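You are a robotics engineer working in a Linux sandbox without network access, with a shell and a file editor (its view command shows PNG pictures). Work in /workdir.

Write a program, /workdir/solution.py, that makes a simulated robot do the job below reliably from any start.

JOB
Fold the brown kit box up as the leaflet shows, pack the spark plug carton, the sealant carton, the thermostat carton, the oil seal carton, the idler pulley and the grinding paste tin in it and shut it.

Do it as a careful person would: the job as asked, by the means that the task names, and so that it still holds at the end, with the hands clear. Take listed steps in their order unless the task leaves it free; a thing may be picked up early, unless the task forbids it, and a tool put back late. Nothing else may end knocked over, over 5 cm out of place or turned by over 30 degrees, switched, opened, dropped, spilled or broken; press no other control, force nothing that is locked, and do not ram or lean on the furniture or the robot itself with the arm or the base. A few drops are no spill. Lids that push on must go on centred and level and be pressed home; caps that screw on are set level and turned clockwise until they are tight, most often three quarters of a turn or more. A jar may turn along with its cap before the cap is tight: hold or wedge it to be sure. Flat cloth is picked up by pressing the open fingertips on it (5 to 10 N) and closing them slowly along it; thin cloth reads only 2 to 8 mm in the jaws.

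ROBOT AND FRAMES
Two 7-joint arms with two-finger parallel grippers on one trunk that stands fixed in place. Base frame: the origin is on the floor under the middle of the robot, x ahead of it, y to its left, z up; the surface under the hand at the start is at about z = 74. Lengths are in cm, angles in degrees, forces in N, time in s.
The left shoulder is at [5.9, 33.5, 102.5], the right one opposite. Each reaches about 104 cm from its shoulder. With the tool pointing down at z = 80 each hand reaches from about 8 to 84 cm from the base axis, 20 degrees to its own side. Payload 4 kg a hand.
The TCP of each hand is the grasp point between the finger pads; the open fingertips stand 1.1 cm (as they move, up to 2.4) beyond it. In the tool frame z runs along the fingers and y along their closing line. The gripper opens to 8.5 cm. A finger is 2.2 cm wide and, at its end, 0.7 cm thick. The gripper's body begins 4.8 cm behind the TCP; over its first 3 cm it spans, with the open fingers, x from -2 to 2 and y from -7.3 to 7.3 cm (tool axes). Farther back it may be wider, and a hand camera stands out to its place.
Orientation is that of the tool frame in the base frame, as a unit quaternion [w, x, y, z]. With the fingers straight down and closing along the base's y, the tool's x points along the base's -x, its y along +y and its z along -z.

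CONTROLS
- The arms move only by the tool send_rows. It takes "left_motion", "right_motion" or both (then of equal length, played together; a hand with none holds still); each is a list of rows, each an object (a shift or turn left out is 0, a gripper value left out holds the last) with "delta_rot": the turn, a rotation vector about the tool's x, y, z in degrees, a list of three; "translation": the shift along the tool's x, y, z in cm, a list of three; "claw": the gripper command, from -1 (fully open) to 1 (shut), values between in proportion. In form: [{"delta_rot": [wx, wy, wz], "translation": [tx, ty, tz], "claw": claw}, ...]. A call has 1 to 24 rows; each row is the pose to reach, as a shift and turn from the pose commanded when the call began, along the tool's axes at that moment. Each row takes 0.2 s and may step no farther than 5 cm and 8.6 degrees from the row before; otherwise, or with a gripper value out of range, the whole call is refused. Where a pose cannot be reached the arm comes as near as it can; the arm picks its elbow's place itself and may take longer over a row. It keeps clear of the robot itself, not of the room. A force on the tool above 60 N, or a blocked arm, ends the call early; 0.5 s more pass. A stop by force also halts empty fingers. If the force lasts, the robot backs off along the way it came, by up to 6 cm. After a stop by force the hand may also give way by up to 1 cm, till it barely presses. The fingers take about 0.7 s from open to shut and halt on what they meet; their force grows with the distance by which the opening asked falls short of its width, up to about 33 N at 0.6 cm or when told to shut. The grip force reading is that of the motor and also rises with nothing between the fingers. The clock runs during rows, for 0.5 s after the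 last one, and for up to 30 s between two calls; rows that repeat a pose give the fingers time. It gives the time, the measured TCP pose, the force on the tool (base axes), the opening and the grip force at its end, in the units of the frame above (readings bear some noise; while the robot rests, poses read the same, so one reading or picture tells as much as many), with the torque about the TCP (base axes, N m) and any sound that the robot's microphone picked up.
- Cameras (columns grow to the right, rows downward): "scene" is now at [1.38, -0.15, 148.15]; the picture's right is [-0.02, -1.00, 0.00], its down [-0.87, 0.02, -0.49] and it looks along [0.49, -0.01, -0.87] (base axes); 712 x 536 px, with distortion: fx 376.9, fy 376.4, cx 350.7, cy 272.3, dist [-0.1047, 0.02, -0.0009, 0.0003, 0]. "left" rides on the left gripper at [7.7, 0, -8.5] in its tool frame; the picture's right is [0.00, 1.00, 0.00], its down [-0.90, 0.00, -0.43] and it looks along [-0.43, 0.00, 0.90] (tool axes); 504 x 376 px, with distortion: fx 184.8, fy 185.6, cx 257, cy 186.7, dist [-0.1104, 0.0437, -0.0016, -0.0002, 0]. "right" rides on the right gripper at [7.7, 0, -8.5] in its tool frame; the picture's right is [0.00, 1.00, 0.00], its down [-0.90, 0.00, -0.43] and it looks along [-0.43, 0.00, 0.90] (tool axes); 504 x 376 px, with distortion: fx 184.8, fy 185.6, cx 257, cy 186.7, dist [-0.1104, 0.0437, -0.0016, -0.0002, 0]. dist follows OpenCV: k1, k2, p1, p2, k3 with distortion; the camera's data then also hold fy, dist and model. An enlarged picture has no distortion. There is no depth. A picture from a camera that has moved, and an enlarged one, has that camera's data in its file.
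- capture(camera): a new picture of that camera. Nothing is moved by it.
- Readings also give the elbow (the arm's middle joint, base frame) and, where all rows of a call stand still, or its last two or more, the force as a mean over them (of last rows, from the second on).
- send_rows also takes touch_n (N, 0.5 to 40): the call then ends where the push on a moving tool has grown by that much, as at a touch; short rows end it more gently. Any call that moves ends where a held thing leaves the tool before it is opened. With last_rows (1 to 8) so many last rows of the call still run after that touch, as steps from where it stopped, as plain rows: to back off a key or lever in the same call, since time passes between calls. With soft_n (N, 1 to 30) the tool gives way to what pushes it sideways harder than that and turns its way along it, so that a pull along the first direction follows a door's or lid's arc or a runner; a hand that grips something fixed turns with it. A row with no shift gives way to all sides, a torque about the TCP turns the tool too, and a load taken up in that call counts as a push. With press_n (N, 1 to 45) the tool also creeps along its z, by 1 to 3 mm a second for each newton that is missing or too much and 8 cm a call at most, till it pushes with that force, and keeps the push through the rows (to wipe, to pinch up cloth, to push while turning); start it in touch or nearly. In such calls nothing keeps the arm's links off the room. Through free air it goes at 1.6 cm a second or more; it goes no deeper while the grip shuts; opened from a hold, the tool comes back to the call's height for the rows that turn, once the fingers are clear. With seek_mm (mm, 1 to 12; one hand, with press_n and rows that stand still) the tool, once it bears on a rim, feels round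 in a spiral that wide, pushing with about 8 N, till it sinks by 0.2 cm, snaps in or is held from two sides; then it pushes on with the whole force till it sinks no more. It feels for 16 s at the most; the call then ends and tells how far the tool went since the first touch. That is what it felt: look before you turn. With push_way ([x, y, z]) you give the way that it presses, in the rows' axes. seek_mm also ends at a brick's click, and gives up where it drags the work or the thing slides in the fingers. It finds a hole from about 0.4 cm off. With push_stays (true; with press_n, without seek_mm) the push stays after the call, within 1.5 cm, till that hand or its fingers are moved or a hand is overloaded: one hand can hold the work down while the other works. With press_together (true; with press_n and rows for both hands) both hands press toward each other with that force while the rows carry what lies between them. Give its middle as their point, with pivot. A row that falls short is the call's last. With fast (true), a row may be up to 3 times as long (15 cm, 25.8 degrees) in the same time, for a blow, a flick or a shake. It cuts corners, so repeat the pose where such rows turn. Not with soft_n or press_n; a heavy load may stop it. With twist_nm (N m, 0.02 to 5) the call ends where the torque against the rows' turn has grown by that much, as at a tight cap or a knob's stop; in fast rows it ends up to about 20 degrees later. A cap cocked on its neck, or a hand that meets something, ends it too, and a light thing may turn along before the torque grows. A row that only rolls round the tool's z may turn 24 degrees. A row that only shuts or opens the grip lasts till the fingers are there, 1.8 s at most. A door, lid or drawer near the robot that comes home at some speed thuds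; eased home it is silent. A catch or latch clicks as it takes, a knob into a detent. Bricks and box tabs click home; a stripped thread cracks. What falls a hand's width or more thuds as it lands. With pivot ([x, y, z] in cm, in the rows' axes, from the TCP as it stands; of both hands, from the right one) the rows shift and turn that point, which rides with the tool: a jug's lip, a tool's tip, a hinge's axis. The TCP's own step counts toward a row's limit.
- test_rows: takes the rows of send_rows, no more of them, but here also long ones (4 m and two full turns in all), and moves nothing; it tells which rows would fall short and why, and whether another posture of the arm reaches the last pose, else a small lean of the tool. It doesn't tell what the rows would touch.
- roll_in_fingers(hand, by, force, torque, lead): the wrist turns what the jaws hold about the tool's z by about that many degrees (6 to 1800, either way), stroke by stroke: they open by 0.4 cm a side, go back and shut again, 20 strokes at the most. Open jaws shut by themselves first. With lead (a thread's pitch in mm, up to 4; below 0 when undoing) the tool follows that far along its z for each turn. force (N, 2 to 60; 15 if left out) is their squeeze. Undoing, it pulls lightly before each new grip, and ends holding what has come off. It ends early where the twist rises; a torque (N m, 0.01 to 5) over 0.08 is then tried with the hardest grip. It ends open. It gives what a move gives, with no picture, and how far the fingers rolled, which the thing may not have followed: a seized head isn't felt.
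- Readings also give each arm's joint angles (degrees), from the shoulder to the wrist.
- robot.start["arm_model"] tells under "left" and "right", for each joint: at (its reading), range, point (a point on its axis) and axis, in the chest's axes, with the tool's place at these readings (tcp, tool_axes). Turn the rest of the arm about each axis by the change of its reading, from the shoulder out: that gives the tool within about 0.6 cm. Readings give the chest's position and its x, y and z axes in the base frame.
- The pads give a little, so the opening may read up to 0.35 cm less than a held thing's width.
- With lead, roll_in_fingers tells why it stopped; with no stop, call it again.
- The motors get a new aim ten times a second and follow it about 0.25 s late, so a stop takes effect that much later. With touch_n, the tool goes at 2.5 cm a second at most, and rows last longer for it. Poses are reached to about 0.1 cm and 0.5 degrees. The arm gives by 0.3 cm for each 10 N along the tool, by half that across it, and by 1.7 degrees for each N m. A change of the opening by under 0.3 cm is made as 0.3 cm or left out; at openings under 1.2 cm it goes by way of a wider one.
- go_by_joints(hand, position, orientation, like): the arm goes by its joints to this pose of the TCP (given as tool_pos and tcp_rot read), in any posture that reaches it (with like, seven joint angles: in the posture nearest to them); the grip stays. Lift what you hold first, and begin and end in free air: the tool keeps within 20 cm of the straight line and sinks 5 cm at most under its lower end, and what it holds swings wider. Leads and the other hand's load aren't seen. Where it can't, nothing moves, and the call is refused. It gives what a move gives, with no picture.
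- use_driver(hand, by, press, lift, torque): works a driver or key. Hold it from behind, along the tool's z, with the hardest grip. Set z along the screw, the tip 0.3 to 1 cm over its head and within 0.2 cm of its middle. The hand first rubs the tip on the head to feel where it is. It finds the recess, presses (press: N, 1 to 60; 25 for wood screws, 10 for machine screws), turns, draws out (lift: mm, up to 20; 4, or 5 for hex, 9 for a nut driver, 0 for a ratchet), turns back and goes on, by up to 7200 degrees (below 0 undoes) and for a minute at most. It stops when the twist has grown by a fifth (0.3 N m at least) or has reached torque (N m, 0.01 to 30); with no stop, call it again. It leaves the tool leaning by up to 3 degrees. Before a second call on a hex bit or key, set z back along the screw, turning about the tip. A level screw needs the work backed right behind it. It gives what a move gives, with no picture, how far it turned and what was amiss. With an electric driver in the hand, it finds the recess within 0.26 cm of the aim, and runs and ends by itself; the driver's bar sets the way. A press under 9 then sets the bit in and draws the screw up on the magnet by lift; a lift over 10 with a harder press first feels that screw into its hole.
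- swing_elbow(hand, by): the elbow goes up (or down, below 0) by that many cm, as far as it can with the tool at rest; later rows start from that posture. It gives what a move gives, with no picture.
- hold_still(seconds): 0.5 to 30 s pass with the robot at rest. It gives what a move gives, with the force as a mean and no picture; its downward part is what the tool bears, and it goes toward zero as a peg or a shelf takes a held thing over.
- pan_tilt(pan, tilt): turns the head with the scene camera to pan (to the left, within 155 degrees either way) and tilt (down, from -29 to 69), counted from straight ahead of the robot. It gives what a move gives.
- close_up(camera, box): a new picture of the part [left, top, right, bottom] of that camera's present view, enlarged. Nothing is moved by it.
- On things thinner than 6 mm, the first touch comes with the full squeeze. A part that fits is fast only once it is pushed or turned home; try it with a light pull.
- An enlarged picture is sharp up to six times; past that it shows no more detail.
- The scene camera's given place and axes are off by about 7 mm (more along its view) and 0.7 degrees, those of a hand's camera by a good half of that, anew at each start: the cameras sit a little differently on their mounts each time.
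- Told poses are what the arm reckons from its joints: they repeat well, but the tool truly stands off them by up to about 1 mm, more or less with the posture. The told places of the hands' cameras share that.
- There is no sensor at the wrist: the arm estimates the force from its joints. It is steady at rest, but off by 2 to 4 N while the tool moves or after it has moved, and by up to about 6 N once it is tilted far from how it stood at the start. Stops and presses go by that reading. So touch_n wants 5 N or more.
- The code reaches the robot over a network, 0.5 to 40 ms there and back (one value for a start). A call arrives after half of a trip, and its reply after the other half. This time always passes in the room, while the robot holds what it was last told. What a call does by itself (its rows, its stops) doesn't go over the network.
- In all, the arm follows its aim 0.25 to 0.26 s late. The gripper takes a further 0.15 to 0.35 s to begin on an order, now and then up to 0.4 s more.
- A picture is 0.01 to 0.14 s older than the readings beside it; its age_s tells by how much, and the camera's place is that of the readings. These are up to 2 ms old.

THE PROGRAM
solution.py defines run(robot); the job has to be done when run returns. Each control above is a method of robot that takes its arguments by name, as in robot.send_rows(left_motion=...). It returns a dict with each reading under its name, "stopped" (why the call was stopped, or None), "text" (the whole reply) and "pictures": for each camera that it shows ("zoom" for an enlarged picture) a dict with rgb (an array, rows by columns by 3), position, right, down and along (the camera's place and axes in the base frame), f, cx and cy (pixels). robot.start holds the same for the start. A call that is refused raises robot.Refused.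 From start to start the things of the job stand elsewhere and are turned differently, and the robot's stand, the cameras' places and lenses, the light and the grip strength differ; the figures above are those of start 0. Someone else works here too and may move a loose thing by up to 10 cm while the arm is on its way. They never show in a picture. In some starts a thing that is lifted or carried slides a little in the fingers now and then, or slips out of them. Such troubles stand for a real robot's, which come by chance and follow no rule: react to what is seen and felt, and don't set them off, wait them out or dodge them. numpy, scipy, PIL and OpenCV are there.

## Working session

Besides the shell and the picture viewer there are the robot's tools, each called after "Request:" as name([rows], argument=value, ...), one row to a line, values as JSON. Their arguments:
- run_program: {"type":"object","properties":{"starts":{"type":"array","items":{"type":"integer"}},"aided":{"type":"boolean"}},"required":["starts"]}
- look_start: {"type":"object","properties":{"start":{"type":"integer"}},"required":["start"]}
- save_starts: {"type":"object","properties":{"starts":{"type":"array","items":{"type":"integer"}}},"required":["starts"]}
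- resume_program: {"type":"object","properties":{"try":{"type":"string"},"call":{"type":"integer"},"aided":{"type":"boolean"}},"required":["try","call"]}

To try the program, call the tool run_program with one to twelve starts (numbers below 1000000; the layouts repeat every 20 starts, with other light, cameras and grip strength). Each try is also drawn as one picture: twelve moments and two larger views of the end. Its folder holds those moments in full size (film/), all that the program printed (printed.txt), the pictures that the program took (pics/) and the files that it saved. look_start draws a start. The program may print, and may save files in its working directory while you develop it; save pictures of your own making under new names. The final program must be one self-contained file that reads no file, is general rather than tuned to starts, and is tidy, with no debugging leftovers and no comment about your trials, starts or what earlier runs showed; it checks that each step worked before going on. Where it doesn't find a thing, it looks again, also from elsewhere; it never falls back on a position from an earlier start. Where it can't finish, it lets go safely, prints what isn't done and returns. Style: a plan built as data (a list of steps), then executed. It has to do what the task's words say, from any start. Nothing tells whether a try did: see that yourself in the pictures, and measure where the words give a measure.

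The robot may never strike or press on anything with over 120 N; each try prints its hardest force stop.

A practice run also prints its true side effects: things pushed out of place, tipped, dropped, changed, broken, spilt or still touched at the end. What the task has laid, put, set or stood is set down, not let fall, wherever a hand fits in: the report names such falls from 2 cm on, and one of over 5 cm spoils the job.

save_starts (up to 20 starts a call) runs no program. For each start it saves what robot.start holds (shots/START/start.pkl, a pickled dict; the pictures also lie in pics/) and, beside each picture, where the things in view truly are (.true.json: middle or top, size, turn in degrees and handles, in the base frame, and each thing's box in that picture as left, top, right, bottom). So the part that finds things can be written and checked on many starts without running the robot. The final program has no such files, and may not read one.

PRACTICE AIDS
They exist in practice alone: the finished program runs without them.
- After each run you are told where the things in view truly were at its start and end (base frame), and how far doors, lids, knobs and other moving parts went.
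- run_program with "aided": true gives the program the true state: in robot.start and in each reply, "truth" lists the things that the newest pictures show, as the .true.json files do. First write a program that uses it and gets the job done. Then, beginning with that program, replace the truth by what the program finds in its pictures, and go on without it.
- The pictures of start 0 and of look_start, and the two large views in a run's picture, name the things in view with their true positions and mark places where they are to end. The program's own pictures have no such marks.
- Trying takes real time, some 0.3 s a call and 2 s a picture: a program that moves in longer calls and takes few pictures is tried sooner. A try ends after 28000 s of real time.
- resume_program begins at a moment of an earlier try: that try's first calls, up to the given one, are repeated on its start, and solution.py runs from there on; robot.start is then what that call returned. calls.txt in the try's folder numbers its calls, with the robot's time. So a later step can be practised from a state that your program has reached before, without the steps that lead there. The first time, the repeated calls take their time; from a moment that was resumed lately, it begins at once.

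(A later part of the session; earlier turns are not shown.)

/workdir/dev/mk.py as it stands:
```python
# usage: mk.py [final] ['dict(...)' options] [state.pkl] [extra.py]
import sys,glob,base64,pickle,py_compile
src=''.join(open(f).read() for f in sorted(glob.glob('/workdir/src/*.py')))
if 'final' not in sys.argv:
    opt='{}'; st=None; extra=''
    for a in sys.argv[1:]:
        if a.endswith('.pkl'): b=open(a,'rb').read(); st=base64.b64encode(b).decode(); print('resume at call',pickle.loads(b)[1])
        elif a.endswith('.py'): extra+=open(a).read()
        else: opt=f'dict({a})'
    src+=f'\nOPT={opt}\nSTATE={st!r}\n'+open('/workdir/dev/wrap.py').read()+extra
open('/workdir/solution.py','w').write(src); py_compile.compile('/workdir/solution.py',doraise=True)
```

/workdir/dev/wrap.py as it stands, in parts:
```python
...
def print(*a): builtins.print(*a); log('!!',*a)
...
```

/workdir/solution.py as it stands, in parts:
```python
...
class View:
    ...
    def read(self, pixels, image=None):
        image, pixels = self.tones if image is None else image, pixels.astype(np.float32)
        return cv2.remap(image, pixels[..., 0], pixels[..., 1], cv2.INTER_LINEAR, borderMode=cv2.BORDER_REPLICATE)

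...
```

```bash
cd /workdir; python3 dev/mk.py final; python3 - <<'E'
import ast,re,collections
s=open('solution.py').read()
t=ast.parse(s)
names=collections.Counter(re.findall(r'[A-Za-z_]\w*',s))
for n in ast.walk(t):
    if isinstance(n,(ast.FunctionDef,ast.ClassDef)) and names[n.name]<2: print('unused',n.name)
    if isinstance(n,ast.Name) and isinstance(n.ctx,ast.Store) and names[n.id]<2: print('unused var',n.id,n.lineno)
    if isinstance(n,ast.alias) and names[(n.asname or n.name).split('.')[0]]<2: print('unused import',n.name)
    if isinstance(n,ast.FunctionDef):
        used={m.id for m in ast.walk(n) if isinstance(m,ast.Name) and isinstance(m.ctx,ast.Load)}
        for a in n.args.args:
            if a.arg not in used and a.arg not in('self','_'): print('unused arg',n.name,a.arg)
        for m in ast.walk(n):
            if isinstance(m,ast.Name) and isinstance(m.ctx,ast.Store) and m.id not in used and m.id!='_': print('unused local',n.name,m.id,m.lineno)
print(len(s.splitlines()), max(map(len,s.splitlines())))
E
grep -n -i "open(\|truth\|debug\|trial\|start [0-9]\|run [0-9]\|print(" solution.py
```

```text
1829 120
154:def footprint(name, step=0.8):
362:    trials = np.arange(-70, 181, 1.5)
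363:    edges = np.array([np.concatenate([outline(panel, angle) for panel in moving]) for angle in trials])
364:    scores = 0.06 * np.exp(-((trials - after[name]) / 20) ** 2)
375:    return float(trials[np.argmax(scores)])
693:            trial = pose.turned(Y, lean) if lean else pose
694:            if in_reach(hand, trial, 0) and (self.leaflet is None or self.leaflet.gap(trial.body()) > 0.6):
695:                return trial
1001:            if room_left(work, station, place.world(footprint(name, 1.6))).min() < -slack]
1030:    bare |= cKDTree(work.parts[name].world(footprint(name))).query(points)[0] < 3
1038:    place, outline, blocks = work.parts[name], footprint(name, 1.0), work.blocks(name)
1439:    rim = work.parts[name].world(footprint(name) + 1.5 * Z) + shift
1703:    blocks = work.blocks(name, lid_down=on_card(work, place.world(footprint(name))).any() and not in_box(work, place))
1815:            print(f'{step.name}: {fault}')
1819:            print(f'clearing the hands: {fault}')
1827:            print('Not done:', '; '.join(left.name for left in PLAN[number:]))
1829:    print('The box is folded, packed and shut.')
```

Request:
run_program(starts=[200,201,202,203,204,205,206,207,208,209])

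```text
start 200: the program ran to its end; ended at 708 s after 353 calls; force stops 0; side effects: none; picture: runs/114_start200/film.png
truly, at the start (base frame, cm): brown kit box middle [44.8, -8.1, 74.1], turned -21.0 degrees; spark plug carton middle [35.8, 31.9, 75.2], turned -159.0 degrees; brown kit box inside top [44.8, -8.0, 74.3], turned -21.0 degrees; sealant carton middle [56.2, 38.7, 75.1], turned 147.0 degrees; thermostat carton middle [62.9, -29.7, 75.4], turned 69.0 degrees; oil seal carton middle [32.6, -38.1, 74.9], turned -117.0 degrees; idler pulley middle [51.4, -37.9, 75.2], turned 179.0 degrees; grinding paste tin middle [42.7, 40.8, 75.2], turned 43.0 degrees; brown kit box lid flap middle [56.1, 20.7, 74.1], turned to 0.0 degrees (shut 90.0, open 0.0); brown kit box lid middle [52.5, 11.5, 74.1], turned to 0.0 degrees (shut 90.0, open 0.0); brown kit box left lid wing middle [41.2, 16.3, 74.1], turned to 0.0 degrees (shut 90.0, open 0.0); brown kit box right front ear middle [53.2, -23.0, 74.1], turned to -0.0 degrees (shut 90.0, open 0.0); brown kit box wall top middle [39.7, -21.0, 74.1], turned to -0.0 degrees (shut 90.0, open 0.0); brown kit box front wall middle [40.8, -18.2, 74.1], turned to -0.0 degrees (shut 90.0, open 0.0); brown kit box inner wall middle [38.7, -23.7, 74.1], turned to -0.0 degrees (shut 90.0, open 0.0); brown kit box right side middle [57.2, -13.0, 74.1], turned to 0.0 degrees (shut 90.0, open 0.0)
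truly, at the end (base frame, cm): brown kit box middle [43.0, -8.6, 74.1], turned -1.0 degrees; brown kit box wall top middle [42.8, -16.4, 79.5], turned to 88.7 degrees (shut 90.0, open 0.0); brown kit box front wall middle [42.8, -16.8, 76.8], turned to 89.5 degrees (shut 90.0, open 0.0); brown kit box inner wall middle [42.8, -16.0, 76.9], turned to 90.5 degrees (shut 90.0, open 0.0); brown kit box lid flap middle [42.8, -15.7, 76.6], turned to 87.3 degrees (shut 90.0, open 0.0); brown kit box left front ear middle [35.1, -16.3, 76.8], turned to 89.6 degrees (shut 90.0, open 0.0); brown kit box lid middle [43.0, -8.0, 79.2], turned to 92.7 degrees (shut 90.0, open 0.0); brown kit box left lid wing middle [32.9, -8.1, 77.1], turned to 92.4 degrees (shut 90.0, open 0.0); brown kit box right lid wing middle [53.1, -8.5, 77.1], turned to 92.4 degrees (shut 90.0, open 0.0); brown kit box left side middle [32.3, -8.3, 76.8], turned to 89.5 degrees (shut 90.0, open 0.0); brown kit box right side middle [53.6, -8.8, 76.8], turned to 89.5 degrees (shut 90.0, open 0.0); brown kit box back wall middle [43.1, -0.4, 76.8], turned to 89.4 degrees (shut 90.0, open 0.0); brown kit box left back ear middle [35.4, -0.6, 76.8], turned to 89.6 degrees (shut 90.0, open 0.0); short boot middle [38.8, -65.2, 74.9], turned -180.0 degrees; leaflet middle [75.7, -0.2, 87.3], turned -102.0 degrees; short boot middle [26.8, -68.7, 74.9], turned 0.0 degrees
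truly, parts that move: brown kit box lid flap turns from 90 (shut) to 0 (open) degrees: 0 at the start, -1.4 to 119.4 on the way, 87.3 at the end; brown kit box lid turns from 90 (shut) to 0 (open) degrees: 0 at the start, -0.7 to 92.7 on the way, 92.7 at the end; brown kit box left lid wing turns from 90 (shut) to 0 (open) degrees: 0 at the start, 0 to 163.4 on the way, 92.4 at the end; brown kit box right front ear turns from 90 (shut) to 0 (open) degrees: -0 at the start, -77 to 158.2 on the way, 89.6 at the end; brown kit box wall top turns from 90 (shut) to 0 (open) degrees: -0 at the start, -1.4 to 90.1 on the way, 88.7 at the end; brown kit box front wall turns from 90 (shut) to 0 (open) degrees: -0 at the start, -0.2 to 90.5 on the way, 89.5 at the end; brown kit box inner wall turns from 90 (shut) to 0 (open) degrees: -0 at the start, -0 to 129.1 on the way, 90.5 at the end; brown kit box right side turns from 90 (shut) to 0 (open) degrees: 0 at the start, 0 to 160.7 on the way, 89.5 at the end
pack the oil seal carton: stopped in row 16 (right hand): the held thing left the tool; the commanded pose is now the measured one
The box is folded, packed and shut.

start 201: the program ran to its end; ended at 723 s after 359 calls; force stops 0; side effects: none; picture: runs/114_start201/film.png
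truly, at the start (base frame, cm): brown kit box middle [43.4, -9.0, 74.1], turned 34.0 degrees; spark plug carton middle [35.4, 26.9, 75.2], turned 106.0 degrees; brown kit box inside top [43.3, -8.8, 74.3], turned 34.0 degrees; sealant carton middle [59.8, 19.9, 75.1], turned 33.0 degrees; thermostat carton middle [41.8, -51.0, 75.4], turned -20.0 degrees; oil seal carton middle [57.1, -33.6, 74.9], turned 37.0 degrees; idler pulley middle [71.4, -40.9, 75.2], turned 136.0 degrees; grinding paste tin middle [44.5, 31.5, 75.2], turned -20.0 degrees; brown kit box inner wall middle [52.7, -22.9, 74.1], turned to -0.0 degrees (shut 90.0, open 0.0); brown kit box wall top middle [51.0, -20.5, 74.1], turned to -0.0 degrees (shut 90.0, open 0.0); brown kit box left front ear middle [38.3, -25.3, 74.1], turned to -0.0 degrees (shut 90.0, open 0.0); brown kit box front wall middle [49.4, -18.0, 74.1], turned to -0.0 degrees (shut 90.0, open 0.0); brown kit box right back ear middle [48.6, 7.4, 74.1], turned to 0.0 degrees (shut 90.0, open 0.0); brown kit box right side middle [54.5, -1.6, 74.1], turned to 0.0 degrees (shut 90.0, open 0.0); brown kit box right lid wing middle [41.8, 15.7, 74.1], turned to 0.0 degrees (shut 90.0, open 0.0); brown kit box left side middle [32.3, -16.3, 74.1], turned to 0.0 degrees (shut 90.0, open 0.0)
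truly, at the end (base frame, cm): brown kit box middle [48.0, -9.3, 74.1], turned 2.0 degrees; brown kit box wall top middle [48.2, -17.1, 79.5], turned to 84.9 degrees (shut 90.0, open 0.0); brown kit box front wall middle [48.3, -17.5, 76.8], turned to 89.5 degrees (shut 90.0, open 0.0); brown kit box inner wall middle [48.2, -16.7, 76.9], turned to 94.3 degrees (shut 90.0, open 0.0); brown kit box lid flap middle [48.2, -16.3, 76.8], turned to 85.8 degrees (shut 90.0, open 0.0); brown kit box left front ear middle [40.5, -17.4, 76.8], turned to 89.6 degrees (shut 90.0, open 0.0); brown kit box lid middle [48.0, -8.6, 79.2], turned to 94.0 degrees (shut 90.0, open 0.0); brown kit box right side middle [58.7, -8.9, 76.8], turned to 89.6 degrees (shut 90.0, open 0.0); brown kit box right lid wing middle [58.1, -8.5, 77.2], turned to 91.5 degrees (shut 90.0, open 0.0); brown kit box left side middle [37.3, -9.6, 76.8], turned to 89.6 degrees (shut 90.0, open 0.0); brown kit box left lid wing middle [37.8, -9.2, 77.2], turned to 89.7 degrees (shut 90.0, open 0.0); brown kit box back wall middle [47.7, -1.0, 76.8], turned to 87.7 degrees (shut 90.0, open 0.0); brown kit box left back ear middle [40.0, -1.7, 76.8], turned to 89.7 degrees (shut 90.0, open 0.0); leaflet middle [85.3, -11.6, 87.3], turned -78.0 degrees
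truly, parts that move: brown kit box inner wall turns from 90 (shut) to 0 (open) degrees: -0 at the start, -0 to 127.7 on the way, 94.3 at the end; brown kit box wall top turns from 90 (shut) to 0 (open) degrees: -0 at the start, -1.4 to 85.2 on the way, 84.9 at the end; brown kit box left front ear turns from 90 (shut) to 0 (open) degrees: -0 at the start, -78.9 to 159.1 on the way, 89.6 at the end; brown kit box front wall turns from 90 (shut) to 0 (open) degrees: -0 at the start, -0.1 to 90.5 on the way, 89.5 at the end; brown kit box right back ear turns from 90 (shut) to 0 (open) degrees: 0 at the start, -75.4 to 157.8 on the way, 86.7 at the end; brown kit box right side turns from 90 (shut) to 0 (open) degrees: 0 at the start, 0 to 160.2 on the way, 89.6 at the end; brown kit box right lid wing turns from 90 (shut) to 0 (open) degrees: 0 at the start, 0 to 163.4 on the way, 91.5 at the end; brown kit box left side turns from 90 (shut) to 0 (open) degrees: 0 at the start, 0 to 161.3 on the way, 89.6 at the end
pack the thermostat carton: stopped in row 14 (right hand): the held thing left the tool; the commanded pose is now the measured one
The box is folded, packed and shut.

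start 202: the program ran to its end; ended at 630 s after 321 calls; force stops 0; side effects: none; picture: runs/114_start202/film.png
truly, at the start (base frame, cm): brown kit box middle [43.5, -12.8, 74.1], turned 6.0 degrees; spark plug carton middle [32.0, 33.9, 75.2], turned 43.0 degrees; brown kit box inside top [43.4, -12.7, 74.3], turned 6.0 degrees; sealant carton middle [48.7, 33.9, 75.1], turned 84.0 degrees; thermostat carton middle [49.0, -39.9, 75.4], turned -173.0 degrees; oil seal carton middle [38.5, -44.3, 74.9], turned 148.0 degrees; idler pulley middle [58.8, -38.1, 75.2], turned 46.0 degrees; grinding paste tin middle [41.6, 24.8, 75.2], turned -134.0 degrees; brown kit box right lid wing middle [53.3, 9.8, 74.1], turned to 0.0 degrees (shut 90.0, open 0.0); leaflet middle [72.7, 4.2, 87.3], turned -86.0 degrees; brown kit box inner wall middle [45.3, -29.5, 74.1], turned to -0.0 degrees (shut 90.0, open 0.0); brown kit box wall top middle [45.0, -26.6, 74.1], turned to -0.0 degrees (shut 90.0, open 0.0); brown kit box right back ear middle [55.5, -0.7, 74.1], turned to 0.0 degrees (shut 90.0, open 0.0); brown kit box lid middle [41.2, 8.2, 74.1], turned to 0.0 degrees (shut 90.0, open 0.0); brown kit box front wall middle [44.6, -23.6, 74.1], turned to -0.0 degrees (shut 90.0, open 0.0); brown kit box lid flap middle [40.1, 17.9, 74.1], turned to 0.0 degrees (shut 90.0, open 0.0)
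truly, at the end (base frame, cm): brown kit box middle [41.9, -16.7, 74.1], turned 4.0 degrees; brown kit box wall top middle [42.4, -24.5, 79.5], turned to 82.6 degrees (shut 90.0, open 0.0); brown kit box front wall middle [42.5, -24.8, 76.8], turned to 89.5 degrees (shut 90.0, open 0.0); brown kit box inner wall middle [42.4, -24.1, 76.9], turned to 96.6 degrees (shut 90.0, open 0.0); brown kit box lid flap middle [42.4, -23.7, 77.1], turned to 87.7 degrees (shut 90.0, open 0.0); brown kit box left front ear middle [34.7, -25.1, 76.8], turned to 89.6 degrees (shut 90.0, open 0.0); brown kit box lid middle [41.8, -16.0, 79.4], turned to 92.2 degrees (shut 90.0, open 0.0); brown kit box left lid wing middle [31.8, -17.1, 77.3], turned to 92.5 degrees (shut 90.0, open 0.0); brown kit box right lid wing middle [51.9, -15.6, 77.3], turned to 93.0 degrees (shut 90.0, open 0.0); brown kit box left side middle [31.2, -17.5, 76.8], turned to 89.3 degrees (shut 90.0, open 0.0); brown kit box right side middle [52.5, -15.9, 76.8], turned to 89.3 degrees (shut 90.0, open 0.0); brown kit box back wall middle [41.3, -8.5, 76.8], turned to 88.2 degrees (shut 90.0, open 0.0); brown kit box left back ear middle [33.6, -9.4, 76.8], turned to 89.5 degrees (shut 90.0, open 0.0); short boot middle [38.8, -70.2, 74.9], turned -180.0 degrees; leaflet middle [72.7, 4.2, 87.3], turned -86.0 degrees; short boot middle [26.8, -73.7, 74.9], turned 0.0 degrees
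truly, parts that move: brown kit box right lid wing turns from 90 (shut) to 0 (open) degrees: 0 at the start, 0 to 164.4 on the way, 93 at the end; brown kit box inner wall turns from 90 (shut) to 0 (open) degrees: -0 at the start, -0 to 126.7 on the way, 96.6 at the end; brown kit box wall top turns from 90 (shut) to 0 (open) degrees: -0 at the start, -1.6 to 82.8 on the way, 82.6 at the end; brown kit box right back ear turns from 90 (shut) to 0 (open) degrees: 0 at the start, -77.1 to 158.7 on the way, 87.3 at the end; brown kit box lid turns from 90 (shut) to 0 (open) degrees: 0 at the start, -0.9 to 92.2 on the way, 92.2 at the end; brown kit box front wall turns from 90 (shut) to 0 (open) degrees: -0 at the start, -0.1 to 90.5 on the way, 89.5 at the end; brown kit box lid flap turns from 90 (shut) to 0 (open) degrees: 0 at the start, -1.4 to 122.4 on the way, 87.7 at the end; brown kit box right front ear turns from 90 (shut) to 0 (open) degrees: -0 at the start, -77.1 to 160.7 on the way, 89.6 at the end
The box is folded, packed and shut.

start 203: the program ran to its end; ended at 657 s after 327 calls; force stops 0; side effects: none; picture: runs/114_start203/film.png
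truly, at the start (base frame, cm): brown kit box middle [55.3, -21.7, 74.1], turned 28.0 degrees; spark plug carton middle [51.0, 21.3, 75.2], turned -13.0 degrees; brown kit box inside top [55.2, -21.5, 74.3], turned 28.0 degrees; sealant carton middle [50.4, 32.1, 75.1], turned -15.0 degrees; thermostat carton middle [56.6, -49.1, 75.4], turned 117.0 degrees; oil seal carton middle [68.9, -42.3, 74.9], turned -153.0 degrees; idler pulley middle [63.8, -57.9, 75.2], turned -91.0 degrees; grinding paste tin middle [65.3, 28.4, 75.2], turned -121.0 degrees; brown kit box lid flap middle [40.7, 5.7, 74.1], turned to 0.0 degrees (shut 90.0, open 0.0); brown kit box lid middle [45.4, -3.0, 74.1], turned to -0.0 degrees (shut 90.0, open 0.0); brown kit box left lid wing middle [34.4, -8.5, 74.1], turned to 0.0 degrees (shut 90.0, open 0.0); brown kit box left front ear middle [48.6, -37.4, 74.1], turned to -0.0 degrees (shut 90.0, open 0.0); brown kit box right lid wing middle [56.0, 3.0, 74.1], turned to 0.0 degrees (shut 90.0, open 0.0); brown kit box back wall middle [50.2, -12.1, 74.1], turned to -0.0 degrees (shut 90.0, open 0.0); brown kit box wall top middle [61.8, -33.9, 74.1], turned to -0.0 degrees (shut 90.0, open 0.0); brown kit box front wall middle [60.4, -31.2, 74.1], turned to -0.0 degrees (shut 90.0, open 0.0)
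truly, at the end (base frame, cm): brown kit box middle [50.0, -10.0, 74.1], turned 1.0 degrees; brown kit box wall top middle [50.2, -17.9, 79.5], turned to 81.4 degrees (shut 90.0, open 0.0); brown kit box front wall middle [50.2, -18.2, 76.8], turned to 89.5 degrees (shut 90.0, open 0.0); brown kit box inner wall middle [50.2, -17.5, 76.9], turned to 97.8 degrees (shut 90.0, open 0.0); brown kit box lid flap middle [50.2, -17.1, 76.8], turned to 87.3 degrees (shut 90.0, open 0.0); brown kit box left front ear middle [42.5, -18.1, 76.8], turned to 89.6 degrees (shut 90.0, open 0.0); brown kit box lid middle [50.0, -9.4, 79.2], turned to 92.8 degrees (shut 90.0, open 0.0); brown kit box left lid wing middle [39.8, -9.9, 77.2], turned to 89.8 degrees (shut 90.0, open 0.0); brown kit box right lid wing middle [60.1, -9.5, 77.2], turned to 91.7 degrees (shut 90.0, open 0.0); brown kit box left side middle [39.3, -10.3, 76.8], turned to 89.5 degrees (shut 90.0, open 0.0); brown kit box right side middle [60.7, -9.8, 76.8], turned to 89.5 degrees (shut 90.0, open 0.0); brown kit box back wall middle [49.8, -1.8, 76.8], turned to 88.8 degrees (shut 90.0, open 0.0); brown kit box left back ear middle [42.1, -2.4, 76.8], turned to 89.5 degrees (shut 90.0, open 0.0); leaflet middle [87.5, -13.3, 87.3], turned -81.0 degrees
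truly, parts that move: brown kit box lid flap turns from 90 (shut) to 0 (open) degrees: 0 at the start, -1.5 to 116.8 on the way, 87.3 at the end; brown kit box lid turns from 90 (shut) to 0 (open) degrees: -0 at the start, -0.9 to 92.8 on the way, 92.8 at the end; brown kit box left lid wing turns from 90 (shut) to 0 (open) degrees: 0 at the start, 0 to 159 on the way, 89.8 at the end; brown kit box left front ear turns from 90 (shut) to 0 (open) degrees: -0 at the start, -77.5 to 158.5 on the way, 89.6 at the end; brown kit box right lid wing turns from 90 (shut) to 0 (open) degrees: 0 at the start, 0 to 162.4 on the way, 91.7 at the end; brown kit box back wall turns from 90 (shut) to 0 (open) degrees: -0 at the start, -0.1 to 90.5 on the way, 88.8 at the end; brown kit box wall top turns from 90 (shut) to 0 (open) degrees: -0 at the start, -0.4 to 81.6 on the way, 81.4 at the end; brown kit box front wall turns from 90 (shut) to 0 (open) degrees: -0 at the start, -0.1 to 90.5 on the way, 89.5 at the end
The box is folded, packed and shut.

start 204: the program ran to its end; ended at 676 s after 340 calls; force stops 0; side effects: none; picture: runs/114_start204/film.png
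truly, at the start (base frame, cm): brown kit box middle [52.6, -18.4, 74.1], turned -24.0 degrees; spark plug carton middle [41.2, 30.6, 75.2], turned -8.0 degrees; brown kit box inside top [52.7, -18.2, 74.3], turned -24.0 degrees; sealant carton middle [67.8, 24.9, 75.1], turned 10.0 degrees; thermostat carton middle [37.0, -36.9, 75.4], turned 75.0 degrees; oil seal carton middle [36.8, -50.5, 74.9], turned 4.0 degrees; idler pulley middle [57.4, -42.1, 75.2], turned 60.0 degrees; grinding paste tin middle [41.6, 8.5, 75.2], turned -104.0 degrees; brown kit box left back ear middle [44.9, -3.1, 74.1], turned to 0.0 degrees (shut 90.0, open 0.0); brown kit box wall top middle [46.9, -30.9, 74.1], turned to -0.0 degrees (shut 90.0, open 0.0); brown kit box front wall middle [48.1, -28.2, 74.1], turned to -0.0 degrees (shut 90.0, open 0.0); brown kit box inner wall middle [45.7, -33.6, 74.1], turned to -0.0 degrees (shut 90.0, open 0.0); brown kit box left lid wing middle [50.3, 6.2, 74.1], turned to 0.0 degrees (shut 90.0, open 0.0); brown kit box left front ear middle [36.0, -22.7, 74.1], turned to -0.0 degrees (shut 90.0, open 0.0); brown kit box left side middle [40.5, -12.9, 74.1], turned to 0.0 degrees (shut 90.0, open 0.0); brown kit box right front ear middle [60.3, -33.7, 74.1], turned to -0.0 degrees (shut 90.0, open 0.0)
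truly, at the end (base frame, cm): brown kit box middle [52.3, -9.9, 74.1], turned 1.0 degrees; brown kit box wall top middle [52.4, -17.8, 79.5], turned to 82.2 degrees (shut 90.0, open 0.0); brown kit box front wall middle [52.4, -18.1, 76.8], turned to 89.5 degrees (shut 90.0, open 0.0); brown kit box inner wall middle [52.4, -17.4, 76.9], turned to 97.0 degrees (shut 90.0, open 0.0); brown kit box lid flap middle [52.4, -17.0, 76.6], turned to 85.7 degrees (shut 90.0, open 0.0); brown kit box left front ear middle [44.7, -17.9, 76.8], turned to 89.6 degrees (shut 90.0, open 0.0); brown kit box lid middle [52.3, -9.3, 79.1], turned to 94.2 degrees (shut 90.0, open 0.0); brown kit box right side middle [63.0, -9.8, 76.8], turned to 89.6 degrees (shut 90.0, open 0.0); brown kit box right lid wing middle [62.5, -9.4, 77.1], turned to 91.5 degrees (shut 90.0, open 0.0); brown kit box left side middle [41.7, -10.1, 76.8], turned to 89.6 degrees (shut 90.0, open 0.0); brown kit box left lid wing middle [42.2, -9.6, 77.1], turned to 90.9 degrees (shut 90.0, open 0.0); brown kit box back wall middle [52.3, -1.7, 76.8], turned to 88.2 degrees (shut 90.0, open 0.0); brown kit box left back ear middle [44.5, -2.2, 76.8], turned to 89.5 degrees (shut 90.0, open 0.0); short boot middle [48.8, -70.2, 74.9], turned -180.0 degrees; leaflet middle [88.6, -13.3, 87.3], turned -105.0 degrees
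truly, parts that move: brown kit box left back ear turns from 90 (shut) to 0 (open) degrees: 0 at the start, -78.3 to 159 on the way, 89.5 at the end; brown kit box wall top turns from 90 (shut) to 0 (open) degrees: -0 at the start, -0.2 to 82.5 on the way, 82.2 at the end; brown kit box front wall turns from 90 (shut) to 0 (open) degrees: -0 at the start, -0.1 to 90.5 on the way, 89.5 at the end; brown kit box inner wall turns from 90 (shut) to 0 (open) degrees: -0 at the start, -0 to 131.9 on the way, 97 at the end; brown kit box left lid wing turns from 90 (shut) to 0 (open) degrees: 0 at the start, 0 to 160.7 on the way, 90.9 at the end; brown kit box left front ear turns from 90 (shut) to 0 (open) degrees: -0 at the start, -78.3 to 158.4 on the way, 89.6 at the end; brown kit box left side turns from 90 (shut) to 0 (open) degrees: 0 at the start, 0 to 161 on the way, 89.6 at the end; brown kit box right front ear turns from 90 (shut) to 0 (open) degrees: -0 at the start, -75.4 to 159.5 on the way, 89.6 at the end
The box is folded, packed and shut.

start 205: the program ran to its end; ended at 673 s after 346 calls; force stops 0; side effects: none; picture: runs/114_start205/film.png
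truly, at the start (base frame, cm): brown kit box middle [50.0, -20.9, 74.1], turned -12.0 degrees; spark plug carton middle [65.2, 23.8, 75.2], turned -71.0 degrees; brown kit box inside top [50.0, -20.7, 74.3], turned -12.0 degrees; sealant carton middle [54.7, 24.1, 75.1], turned -97.0 degrees; thermostat carton middle [56.2, -52.5, 75.4], turned 129.0 degrees; oil seal carton middle [43.7, -49.4, 74.9], turned 57.0 degrees; idler pulley middle [68.8, -46.6, 75.2], turned -12.0 degrees; grinding paste tin middle [45.4, 22.4, 75.2], turned 24.0 degrees; brown kit box lid flap middle [56.6, 9.4, 74.1], turned to 0.0 degrees (shut 90.0, open 0.0); brown kit box front wall middle [47.7, -31.5, 74.1], turned to -0.0 degrees (shut 90.0, open 0.0); brown kit box wall top middle [47.1, -34.4, 74.1], turned to -0.0 degrees (shut 90.0, open 0.0); brown kit box inner wall middle [46.4, -37.3, 74.1], turned to -0.0 degrees (shut 90.0, open 0.0); brown kit box lid middle [54.5, -0.3, 74.1], turned to 0.0 degrees (shut 90.0, open 0.0); brown kit box left front ear middle [34.7, -28.6, 74.1], turned to -0.0 degrees (shut 90.0, open 0.0); brown kit box left lid wing middle [42.6, 2.7, 74.1], turned to 0.0 degrees (shut 90.0, open 0.0); brown kit box left side middle [37.0, -18.1, 74.1], turned to 0.0 degrees (shut 90.0, open 0.0)
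truly, at the end (base frame, cm): brown kit box middle [56.4, -13.6, 74.1], turned 2.0 degrees; brown kit box wall top middle [56.6, -21.5, 79.5], turned to 82.8 degrees (shut 90.0, open 0.0); brown kit box front wall middle [56.6, -21.8, 76.8], turned to 89.5 degrees (shut 90.0, open 0.0); brown kit box inner wall middle [56.6, -21.1, 76.9], turned to 96.3 degrees (shut 90.0, open 0.0); brown kit box lid flap middle [56.6, -20.6, 76.9], turned to 86.4 degrees (shut 90.0, open 0.0); brown kit box left front ear middle [48.8, -21.7, 76.8], turned to 89.6 degrees (shut 90.0, open 0.0); brown kit box lid middle [56.3, -12.9, 79.3], turned to 93.4 degrees (shut 90.0, open 0.0); brown kit box right lid wing middle [66.5, -12.9, 77.2], turned to 90.7 degrees (shut 90.0, open 0.0); brown kit box left lid wing middle [46.2, -13.5, 77.2], turned to 90.0 degrees (shut 90.0, open 0.0); brown kit box right side middle [67.0, -13.3, 76.8], turned to 89.5 degrees (shut 90.0, open 0.0); brown kit box left side middle [45.7, -13.9, 76.8], turned to 89.5 degrees (shut 90.0, open 0.0); brown kit box back wall middle [56.1, -5.4, 76.8], turned to 87.7 degrees (shut 90.0, open 0.0); brown kit box left back ear middle [48.4, -6.0, 76.8], turned to 89.5 degrees (shut 90.0, open 0.0); leaflet middle [89.5, -11.5, 87.3], turned -97.0 degrees; short boot middle [48.8, -75.2, 74.9], turned -180.0 degrees
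truly, parts that move: brown kit box lid flap turns from 90 (shut) to 0 (open) degrees: 0 at the start, -1.9 to 117 on the way, 86.4 at the end; brown kit box front wall turns from 90 (shut) to 0 (open) degrees: -0 at the start, -0.1 to 90.5 on the way, 89.5 at the end; brown kit box wall top turns from 90 (shut) to 0 (open) degrees: -0 at the start, -0 to 83.1 on the way, 82.8 at the end; brown kit box inner wall turns from 90 (shut) to 0 (open) degrees: -0 at the start, -0 to 129.9 on the way, 96.3 at the end; brown kit box lid turns from 90 (shut) to 0 (open) degrees: 0 at the start, -1 to 93.4 on the way, 93.4 at the end; brown kit box left front ear turns from 90 (shut) to 0 (open) degrees: -0 at the start, -78.1 to 159 on the way, 89.6 at the end; brown kit box left lid wing turns from 90 (shut) to 0 (open) degrees: 0 at the start, 0 to 159.2 on the way, 90 at the end; brown kit box left side turns from 90 (shut) to 0 (open) degrees: 0 at the start, 0 to 161 on the way, 89.5 at the end
pack the thermostat carton: stopped in row 4 (right hand): the force on the tool changed by as much as was asked; the commanded pose now lies on the row's line, as far along as the tool got
The box is folded, packed and shut.

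start 206: the program ran to its end; ended at 643 s after 319 calls; force stops 0; side effects: none; picture: runs/114_start206/film.png
truly, at the start (base frame, cm): brown kit box middle [56.6, -18.3, 74.1], turned 8.0 degrees; spark plug carton middle [78.9, 15.0, 75.2], turned 132.0 degrees; brown kit box inside top [56.6, -18.2, 74.3], turned 8.0 degrees; sealant carton middle [68.5, 20.7, 75.1], turned 109.0 degrees; thermostat carton middle [55.4, -50.5, 75.4], turned -131.0 degrees; oil seal carton middle [53.6, -59.8, 74.9], turned 144.0 degrees; idler pulley middle [82.5, -51.2, 75.2], turned -98.0 degrees; grinding paste tin middle [49.2, 21.5, 75.2], turned 165.0 degrees; brown kit box lid flap middle [52.5, 12.4, 74.1], turned to 0.0 degrees (shut 90.0, open 0.0); brown kit box lid middle [53.8, 2.6, 74.1], turned to 0.0 degrees (shut 90.0, open 0.0); brown kit box right lid wing middle [65.9, 4.6, 74.1], turned to 0.0 degrees (shut 90.0, open 0.0); brown kit box left lid wing middle [41.6, 1.3, 74.1], turned to 0.0 degrees (shut 90.0, open 0.0); brown kit box back wall middle [55.2, -7.6, 74.1], turned to -0.0 degrees (shut 90.0, open 0.0); brown kit box right back ear middle [68.4, -5.9, 74.1], turned to 0.0 degrees (shut 90.0, open 0.0); brown kit box left back ear middle [42.0, -9.4, 74.1], turned to 0.0 degrees (shut 90.0, open 0.0); brown kit box left front ear middle [44.9, -30.8, 74.1], turned to -0.0 degrees (shut 90.0, open 0.0)
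truly, at the end (base frame, cm): brown kit box middle [57.2, -16.4, 74.1], turned 2.0 degrees; brown kit box wall top middle [57.5, -24.2, 79.5], turned to 81.2 degrees (shut 90.0, open 0.0); brown kit box front wall middle [57.5, -24.6, 76.8], turned to 89.5 degrees (shut 90.0, open 0.0); brown kit box inner wall middle [57.5, -23.8, 76.9], turned to 97.9 degrees (shut 90.0, open 0.0); brown kit box lid flap middle [57.4, -23.4, 76.9], turned to 86.7 degrees (shut 90.0, open 0.0); brown kit box left front ear middle [49.7, -24.5, 76.8], turned to 89.6 degrees (shut 90.0, open 0.0); brown kit box lid middle [57.2, -15.7, 79.3], turned to 93.2 degrees (shut 90.0, open 0.0); brown kit box left lid wing middle [47.0, -16.4, 77.2], turned to 90.2 degrees (shut 90.0, open 0.0); brown kit box right lid wing middle [67.3, -15.6, 77.2], turned to 91.4 degrees (shut 90.0, open 0.0); brown kit box left side middle [46.5, -16.8, 76.8], turned to 89.5 degrees (shut 90.0, open 0.0); brown kit box right side middle [67.9, -16.0, 76.8], turned to 89.5 degrees (shut 90.0, open 0.0); brown kit box back wall middle [56.9, -8.1, 76.8], turned to 88.1 degrees (shut 90.0, open 0.0); brown kit box left back ear middle [49.2, -8.8, 76.8], turned to 89.5 degrees (shut 90.0, open 0.0); leaflet middle [91.1, -15.4, 87.3], turned -87.0 degrees; short boot middle [58.8, -80.2, 74.9], turned -180.0 degrees
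truly, parts that move: brown kit box lid flap turns from 90 (shut) to 0 (open) degrees: 0 at the start, -2.2 to 114.3 on the way, 86.7 at the end; brown kit box lid turns from 90 (shut) to 0 (open) degrees: 0 at the start, -0.9 to 93.2 on the way, 93.2 at the end; brown kit box right lid wing turns from 90 (shut) to 0 (open) degrees: 0 at the start, 0 to 161.8 on the way, 91.4 at the end; brown kit box left lid wing turns from 90 (shut) to 0 (open) degrees: 0 at the start, 0 to 159.8 on the way, 90.2 at the end; brown kit box back wall turns from 90 (shut) to 0 (open) degrees: -0 at the start, -0.4 to 90.5 on the way, 88.1 at the end; brown kit box right back ear turns from 90 (shut) to 0 (open) degrees: 0 at the start, -74.3 to 157.8 on the way, 87.1 at the end; brown kit box left back ear turns from 90 (shut) to 0 (open) degrees: 0 at the start, -77.9 to 159 on the way, 89.5 at the end; brown kit box left front ear turns from 90 (shut) to 0 (open) degrees: -0 at the start, -77.9 to 160.3 on the way, 89.6 at the end
The box is folded, packed and shut.

start 207: the program ran to its end; ended at 705 s after 355 calls; force stops 0; side effects: none; picture: runs/114_start207/film.png
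truly, at the start (base frame, cm): brown kit box middle [55.9, 3.7, 74.1], turned 34.0 degrees; spark plug carton middle [60.8, 42.0, 75.2], turned -91.0 degrees; brown kit box inside top [55.8, 3.9, 74.3], turned 34.0 degrees; sealant carton middle [46.9, 43.8, 75.1], turned 68.0 degrees; thermostat carton middle [50.4, -29.0, 75.4], turned 66.0 degrees; oil seal carton middle [77.5, -24.1, 74.9], turned -83.0 degrees; idler pulley middle [71.6, -32.0, 75.2], turned 51.0 degrees; grinding paste tin middle [61.8, 32.8, 75.2], turned 26.0 degrees; brown kit box left front ear middle [51.0, -12.7, 74.1], turned to -0.0 degrees (shut 90.0, open 0.0); brown kit box left side middle [45.0, -3.8, 74.1], turned to 0.0 degrees (shut 90.0, open 0.0); brown kit box lid flap middle [38.4, 29.3, 74.1], turned to 0.0 degrees (shut 90.0, open 0.0); brown kit box right lid wing middle [53.9, 28.4, 74.1], turned to 0.0 degrees (shut 90.0, open 0.0); brown kit box lid middle [44.0, 21.2, 74.1], turned to -0.0 degrees (shut 90.0, open 0.0); brown kit box left back ear middle [38.9, 5.1, 74.1], turned to 0.0 degrees (shut 90.0, open 0.0); brown kit box front wall middle [62.1, -5.2, 74.1], turned to -0.0 degrees (shut 90.0, open 0.0); brown kit box wall top middle [63.7, -7.7, 74.1], turned to -0.0 degrees (shut 90.0, open 0.0)
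truly, at the end (base frame, cm): brown kit box middle [53.2, -1.8, 74.1], turned 9.0 degrees; brown kit box wall top middle [54.5, -9.5, 79.5], turned to 82.9 degrees (shut 90.0, open 0.0); brown kit box front wall middle [54.5, -9.8, 76.8], turned to 89.5 degrees (shut 90.0, open 0.0); brown kit box inner wall middle [54.4, -9.1, 76.9], turned to 96.3 degrees (shut 90.0, open 0.0); brown kit box lid flap middle [54.3, -8.7, 77.2], turned to 87.4 degrees (shut 90.0, open 0.0); brown kit box left front ear middle [46.8, -10.8, 76.8], turned to 89.6 degrees (shut 90.0, open 0.0); brown kit box lid middle [53.1, -1.1, 79.4], turned to 92.4 degrees (shut 90.0, open 0.0); brown kit box right lid wing middle [63.1, 0.2, 77.4], turned to 91.6 degrees (shut 90.0, open 0.0); brown kit box left lid wing middle [43.1, -3.0, 77.4], turned to 90.1 degrees (shut 90.0, open 0.0); brown kit box right side middle [63.7, 0.0, 76.8], turned to 89.3 degrees (shut 90.0, open 0.0); brown kit box left side middle [42.6, -3.5, 76.8], turned to 89.3 degrees (shut 90.0, open 0.0); brown kit box back wall middle [51.9, 6.4, 76.8], turned to 87.7 degrees (shut 90.0, open 0.0); brown kit box left back ear middle [44.3, 4.7, 76.8], turned to 89.6 degrees (shut 90.0, open 0.0); short boot middle [53.7, -60.2, 74.9], turned -180.0 degrees; leaflet middle [86.1, 3.9, 87.3], turned -83.0 degrees
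truly, parts that move: brown kit box left front ear turns from 90 (shut) to 0 (open) degrees: -0 at the start, -77.4 to 161.5 on the way, 89.6 at the end; brown kit box left side turns from 90 (shut) to 0 (open) degrees: 0 at the start, 0 to 160.8 on the way, 89.3 at the end; brown kit box lid flap turns from 90 (shut) to 0 (open) degrees: 0 at the start, -2 to 115.1 on the way, 87.4 at the end; brown kit box right lid wing turns from 90 (shut) to 0 (open) degrees: 0 at the start, 0 to 163.1 on the way, 91.6 at the end; brown kit box lid turns from 90 (shut) to 0 (open) degrees: -0 at the start, -0.9 to 92.4 on the way, 92.4 at the end; brown kit box left back ear turns from 90 (shut) to 0 (open) degrees: 0 at the start, -77.3 to 157.7 on the way, 89.6 at the end; brown kit box front wall turns from 90 (shut) to 0 (open) degrees: -0 at the start, -0.1 to 90.5 on the way, 89.5 at the end; brown kit box wall top turns from 90 (shut) to 0 (open) degrees: -0 at the start, -0.3 to 83.1 on the way, 82.9 at the end
pack the sealant carton: stopped in row 7 (left hand): the held thing left the tool; the commanded pose is now the measured one
pack the oil seal carton: stopped in row 5 (right hand): the held thing left the tool; the commanded pose is now the measured one
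The box is folded, packed and shut.

start 208: the program ran to its end; ended at 625 s after 318 calls; force stops 0; side effects: none; picture: runs/114_start208/film.png
truly, at the start (base frame, cm): brown kit box middle [57.3, -7.8, 74.1], turned -12.0 degrees; spark plug carton middle [50.3, 32.0, 75.2], turned -80.0 degrees; brown kit box inside top [57.3, -7.6, 74.3], turned -12.0 degrees; sealant carton middle [82.1, 26.1, 75.1], turned 116.0 degrees; thermostat carton middle [42.3, -30.4, 75.4], turned -28.0 degrees; oil seal carton middle [47.0, -42.9, 74.9], turned 136.0 degrees; idler pulley middle [72.9, -37.5, 75.2], turned 147.0 degrees; grinding paste tin middle [60.2, 37.0, 75.2], turned -136.0 degrees; brown kit box wall top middle [54.4, -21.3, 74.1], turned to -0.0 degrees (shut 90.0, open 0.0); brown kit box inner wall middle [53.8, -24.1, 74.1], turned to -0.0 degrees (shut 90.0, open 0.0); brown kit box front wall middle [55.0, -18.4, 74.1], turned to -0.0 degrees (shut 90.0, open 0.0); brown kit box left front ear middle [42.0, -15.5, 74.1], turned to -0.0 degrees (shut 90.0, open 0.0); brown kit box left side middle [44.3, -5.0, 74.1], turned to 0.0 degrees (shut 90.0, open 0.0); brown kit box right front ear middle [68.1, -21.1, 74.1], turned to -0.0 degrees (shut 90.0, open 0.0); brown kit box left lid wing middle [49.8, 15.8, 74.1], turned to 0.0 degrees (shut 90.0, open 0.0); brown kit box left back ear middle [46.6, 5.5, 74.1], turned to 0.0 degrees (shut 90.0, open 0.0)
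truly, at the end (base frame, cm): brown kit box middle [56.4, -7.4, 74.1], turned -1.0 degrees; brown kit box wall top middle [56.2, -15.2, 79.5], turned to 84.3 degrees (shut 90.0, open 0.0); brown kit box front wall middle [56.2, -15.6, 76.8], turned to 89.5 degrees (shut 90.0, open 0.0); brown kit box inner wall middle [56.2, -14.8, 76.9], turned to 94.9 degrees (shut 90.0, open 0.0); brown kit box lid flap middle [56.2, -14.4, 77.0], turned to 86.5 degrees (shut 90.0, open 0.0); brown kit box left front ear middle [48.5, -15.1, 76.8], turned to 89.6 degrees (shut 90.0, open 0.0); brown kit box lid middle [56.4, -6.7, 79.3], turned to 93.3 degrees (shut 90.0, open 0.0); brown kit box left lid wing middle [46.2, -6.8, 77.3], turned to 90.2 degrees (shut 90.0, open 0.0); brown kit box right lid wing middle [66.6, -7.1, 77.3], turned to 90.3 degrees (shut 90.0, open 0.0); brown kit box left side middle [45.7, -7.2, 76.8], turned to 89.4 degrees (shut 90.0, open 0.0); brown kit box right side middle [67.0, -7.6, 76.8], turned to 89.4 degrees (shut 90.0, open 0.0); brown kit box back wall middle [56.5, 0.9, 76.8], turned to 87.7 degrees (shut 90.0, open 0.0); brown kit box left back ear middle [48.8, 0.6, 76.8], turned to 89.7 degrees (shut 90.0, open 0.0); short boot middle [53.8, -65.2, 74.9], turned -180.0 degrees; short boot middle [41.8, -68.7, 74.9], turned 0.0 degrees
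truly, parts that move: brown kit box wall top turns from 90 (shut) to 0 (open) degrees: -0 at the start, -0 to 84.5 on the way, 84.3 at the end; brown kit box inner wall turns from 90 (shut) to 0 (open) degrees: -0 at the start, -0 to 128.2 on the way, 94.9 at the end; brown kit box front wall turns from 90 (shut) to 0 (open) degrees: -0 at the start, -0.1 to 90.5 on the way, 89.5 at the end; brown kit box left front ear turns from 90 (shut) to 0 (open) degrees: -0 at the start, -77.1 to 159.9 on the way, 89.6 at the end; brown kit box left side turns from 90 (shut) to 0 (open) degrees: 0 at the start, 0 to 160.7 on the way, 89.4 at the end; brown kit box right front ear turns from 90 (shut) to 0 (open) degrees: -0 at the start, -75.5 to 161.4 on the way, 89.6 at the end; brown kit box left lid wing turns from 90 (shut) to 0 (open) degrees: 0 at the start, 0 to 160.5 on the way, 90.2 at the end; brown kit box left back ear turns from 90 (shut) to 0 (open) degrees: 0 at the start, -77.1 to 157.7 on the way, 89.7 at the end
The box is folded, packed and shut.

start 209: the program ran to its end; ended at 656 s after 330 calls; force stops 0; side effects: none; picture: runs/114_start209/film.png
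truly, at the start (base frame, cm): brown kit box middle [58.5, -17.3, 74.1], turned 14.0 degrees; spark plug carton middle [50.8, 20.8, 75.2], turned -2.0 degrees; brown kit box inside top [58.4, -17.1, 74.3], turned 14.0 degrees; sealant carton middle [71.3, 21.0, 75.1], turned 82.0 degrees; thermostat carton middle [37.0, -42.3, 75.4], turned -9.0 degrees; oil seal carton middle [46.6, -50.3, 74.9], turned 143.0 degrees; idler pulley middle [62.1, -45.8, 75.2], turned -51.0 degrees; grinding paste tin middle [50.0, 31.2, 75.2], turned 3.0 degrees; brown kit box left front ear middle [48.2, -31.0, 74.1], turned to -0.0 degrees (shut 90.0, open 0.0); brown kit box wall top middle [61.9, -30.6, 74.1], turned to -0.0 degrees (shut 90.0, open 0.0); brown kit box front wall middle [61.2, -27.7, 74.1], turned to -0.0 degrees (shut 90.0, open 0.0); brown kit box inner wall middle [62.6, -33.5, 74.1], turned to -0.0 degrees (shut 90.0, open 0.0); brown kit box left side middle [45.6, -20.6, 74.1], turned to 0.0 degrees (shut 90.0, open 0.0); brown kit box right front ear middle [74.0, -24.4, 74.1], turned to -0.0 degrees (shut 90.0, open 0.0); brown kit box lid flap middle [50.8, 12.8, 74.1], turned to 0.0 degrees (shut 90.0, open 0.0); brown kit box left lid wing middle [41.3, 0.5, 74.1], turned to 0.0 degrees (shut 90.0, open 0.0)
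truly, at the end (base frame, cm): brown kit box middle [54.1, -11.2, 74.1], turned 1.0 degrees; brown kit box wall top middle [54.2, -19.0, 79.5], turned to 81.4 degrees (shut 90.0, open 0.0); brown kit box front wall middle [54.2, -19.4, 76.8], turned to 89.5 degrees (shut 90.0, open 0.0); brown kit box inner wall middle [54.2, -18.7, 76.9], turned to 97.8 degrees (shut 90.0, open 0.0); brown kit box lid flap middle [54.2, -18.3, 76.7], turned to 86.7 degrees (shut 90.0, open 0.0); brown kit box left front ear middle [46.5, -19.1, 76.8], turned to 89.6 degrees (shut 90.0, open 0.0); brown kit box lid middle [54.1, -10.6, 79.2], turned to 93.2 degrees (shut 90.0, open 0.0); brown kit box left lid wing middle [44.0, -11.0, 77.1], turned to 91.0 degrees (shut 90.0, open 0.0); brown kit box left side middle [43.5, -11.3, 76.8], turned to 89.5 degrees (shut 90.0, open 0.0); brown kit box right lid wing middle [64.3, -10.7, 77.1], turned to 90.1 degrees (shut 90.0, open 0.0); brown kit box right side middle [64.8, -11.1, 76.8], turned to 89.5 degrees (shut 90.0, open 0.0); brown kit box back wall middle [54.0, -3.0, 76.8], turned to 88.6 degrees (shut 90.0, open 0.0); brown kit box left back ear middle [46.3, -3.4, 76.8], turned to 89.5 degrees (shut 90.0, open 0.0); leaflet middle [88.2, -15.8, 87.3], turned -99.0 degrees; short boot middle [48.8, -75.2, 74.9], turned -180.0 degrees
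truly, parts that move: brown kit box left front ear turns from 90 (shut) to 0 (open) degrees: -0 at the start, -77.5 to 158.6 on the way, 89.6 at the end; brown kit box wall top turns from 90 (shut) to 0 (open) degrees: -0 at the start, -0 to 81.7 on the way, 81.4 at the end; brown kit box front wall turns from 90 (shut) to 0 (open) degrees: -0 at the start, -0.1 to 90.5 on the way, 89.5 at the end; brown kit box inner wall turns from 90 (shut) to 0 (open) degrees: -0 at the start, -0 to 130.6 on the way, 97.8 at the end; brown kit box left side turns from 90 (shut) to 0 (open) degrees: 0 at the start, 0 to 160.8 on the way, 89.5 at the end; brown kit box right front ear turns from 90 (shut) to 0 (open) degrees: -0 at the start, -75.6 to 158.5 on the way, 89.6 at the end; brown kit box lid flap turns from 90 (shut) to 0 (open) degrees: 0 at the start, -2 to 114.6 on the way, 86.7 at the end; brown kit box left lid wing turns from 90 (shut) to 0 (open) degrees: 0 at the start, 0 to 161.1 on the way, 91 at the end
The box is folded, packed and shut.
```

```bash
cd /workdir; ls runs/114_start200 runs/114_start200/film; ls runs/114_start200/pics | tail -30; tail -60 runs/114_start200/calls.txt | cut -c1-150
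```

```text
runs/114_start200:
calls.txt
film
film.png
pics
printed.txt
solution.py

runs/114_start200/film:
00_0s.png
01_36s.png
02_74s.png
03_100s.png
04_132s.png
05_170s.png
06_245s.png
07_310s.png
08_384s.png
09_481s.png
10_605s.png
11_708s.png
358_right.json
358_right.png
361_zoom.json
361_zoom.png
362_right.json
362_right.png
365_zoom.json
365_zoom.png
366_left.json
366_left.png
368_zoom.json
368_zoom.png
369_left.json
369_left.png
371_zoom.json
371_zoom.png
372_left.json
372_left.png
374_zoom.json
374_zoom.png
375_left.json
375_left.png
378_zoom.json
378_zoom.png
392_zoom.json
392_zoom.png
394_zoom.json
394_zoom.png
395_left.json
395_left.png
294 610.5 s capture
295 612.1 s send_rows
296 613.9 s send_rows
297 615.8 s send_rows
298 617.7 s send_rows
299 619.8 s send_rows
300 621.4 s send_rows
301 621.4 s close_up
302 621.5 s capture
303 624.7 s send_rows
304 626.5 s send_rows
305 626.5 s capture
306 626.7 s close_up
307 628.1 s send_rows
308 629.9 s send_rows
309 632.0 s send_rows
310 635.1 s send_rows
311 638.1 s send_rows
312 640.4 s send_rows
313 642.8 s send_rows
314 646.3 s send_rows
315 648.8 s send_rows
316 648.9 s close_up
317 649.0 s capture
318 651.5 s send_rows
319 654.6 s send_rows
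320 654.6 s close_up
321 654.7 s capture
322 663.3 s send_rows
323 664.4 s send_rows
324 664.5 s close_up
325 664.6 s capture
326 666.2 s send_rows
327 666.3 s close_up
328 666.4 s capture
329 668.1 s send_rows
330 668.1 s close_up
331 668.2 s capture
332 669.9 s send_rows
333 669.9 s close_up
334 670.0 s capture
335 675.3 s send_rows
336 675.4 s close_up
337 677.0 s send_rows
338 679.0 s send_rows
339 681.0 s send_rows
340 684.6 s send_rows
341 686.1 s send_rows
342 687.5 s send_rows
343 689.6 s send_rows
344 691.2 s send_rows
345 693.1 s send_rows
346 697.2 s send_rows
347 698.8 s send_rows
348 702.9 s send_rows
349 706.6 s send_rows
350 706.6 s close_up
351 707.8 s send_rows
352 707.8 s close_up
353 707.9 s capture
```

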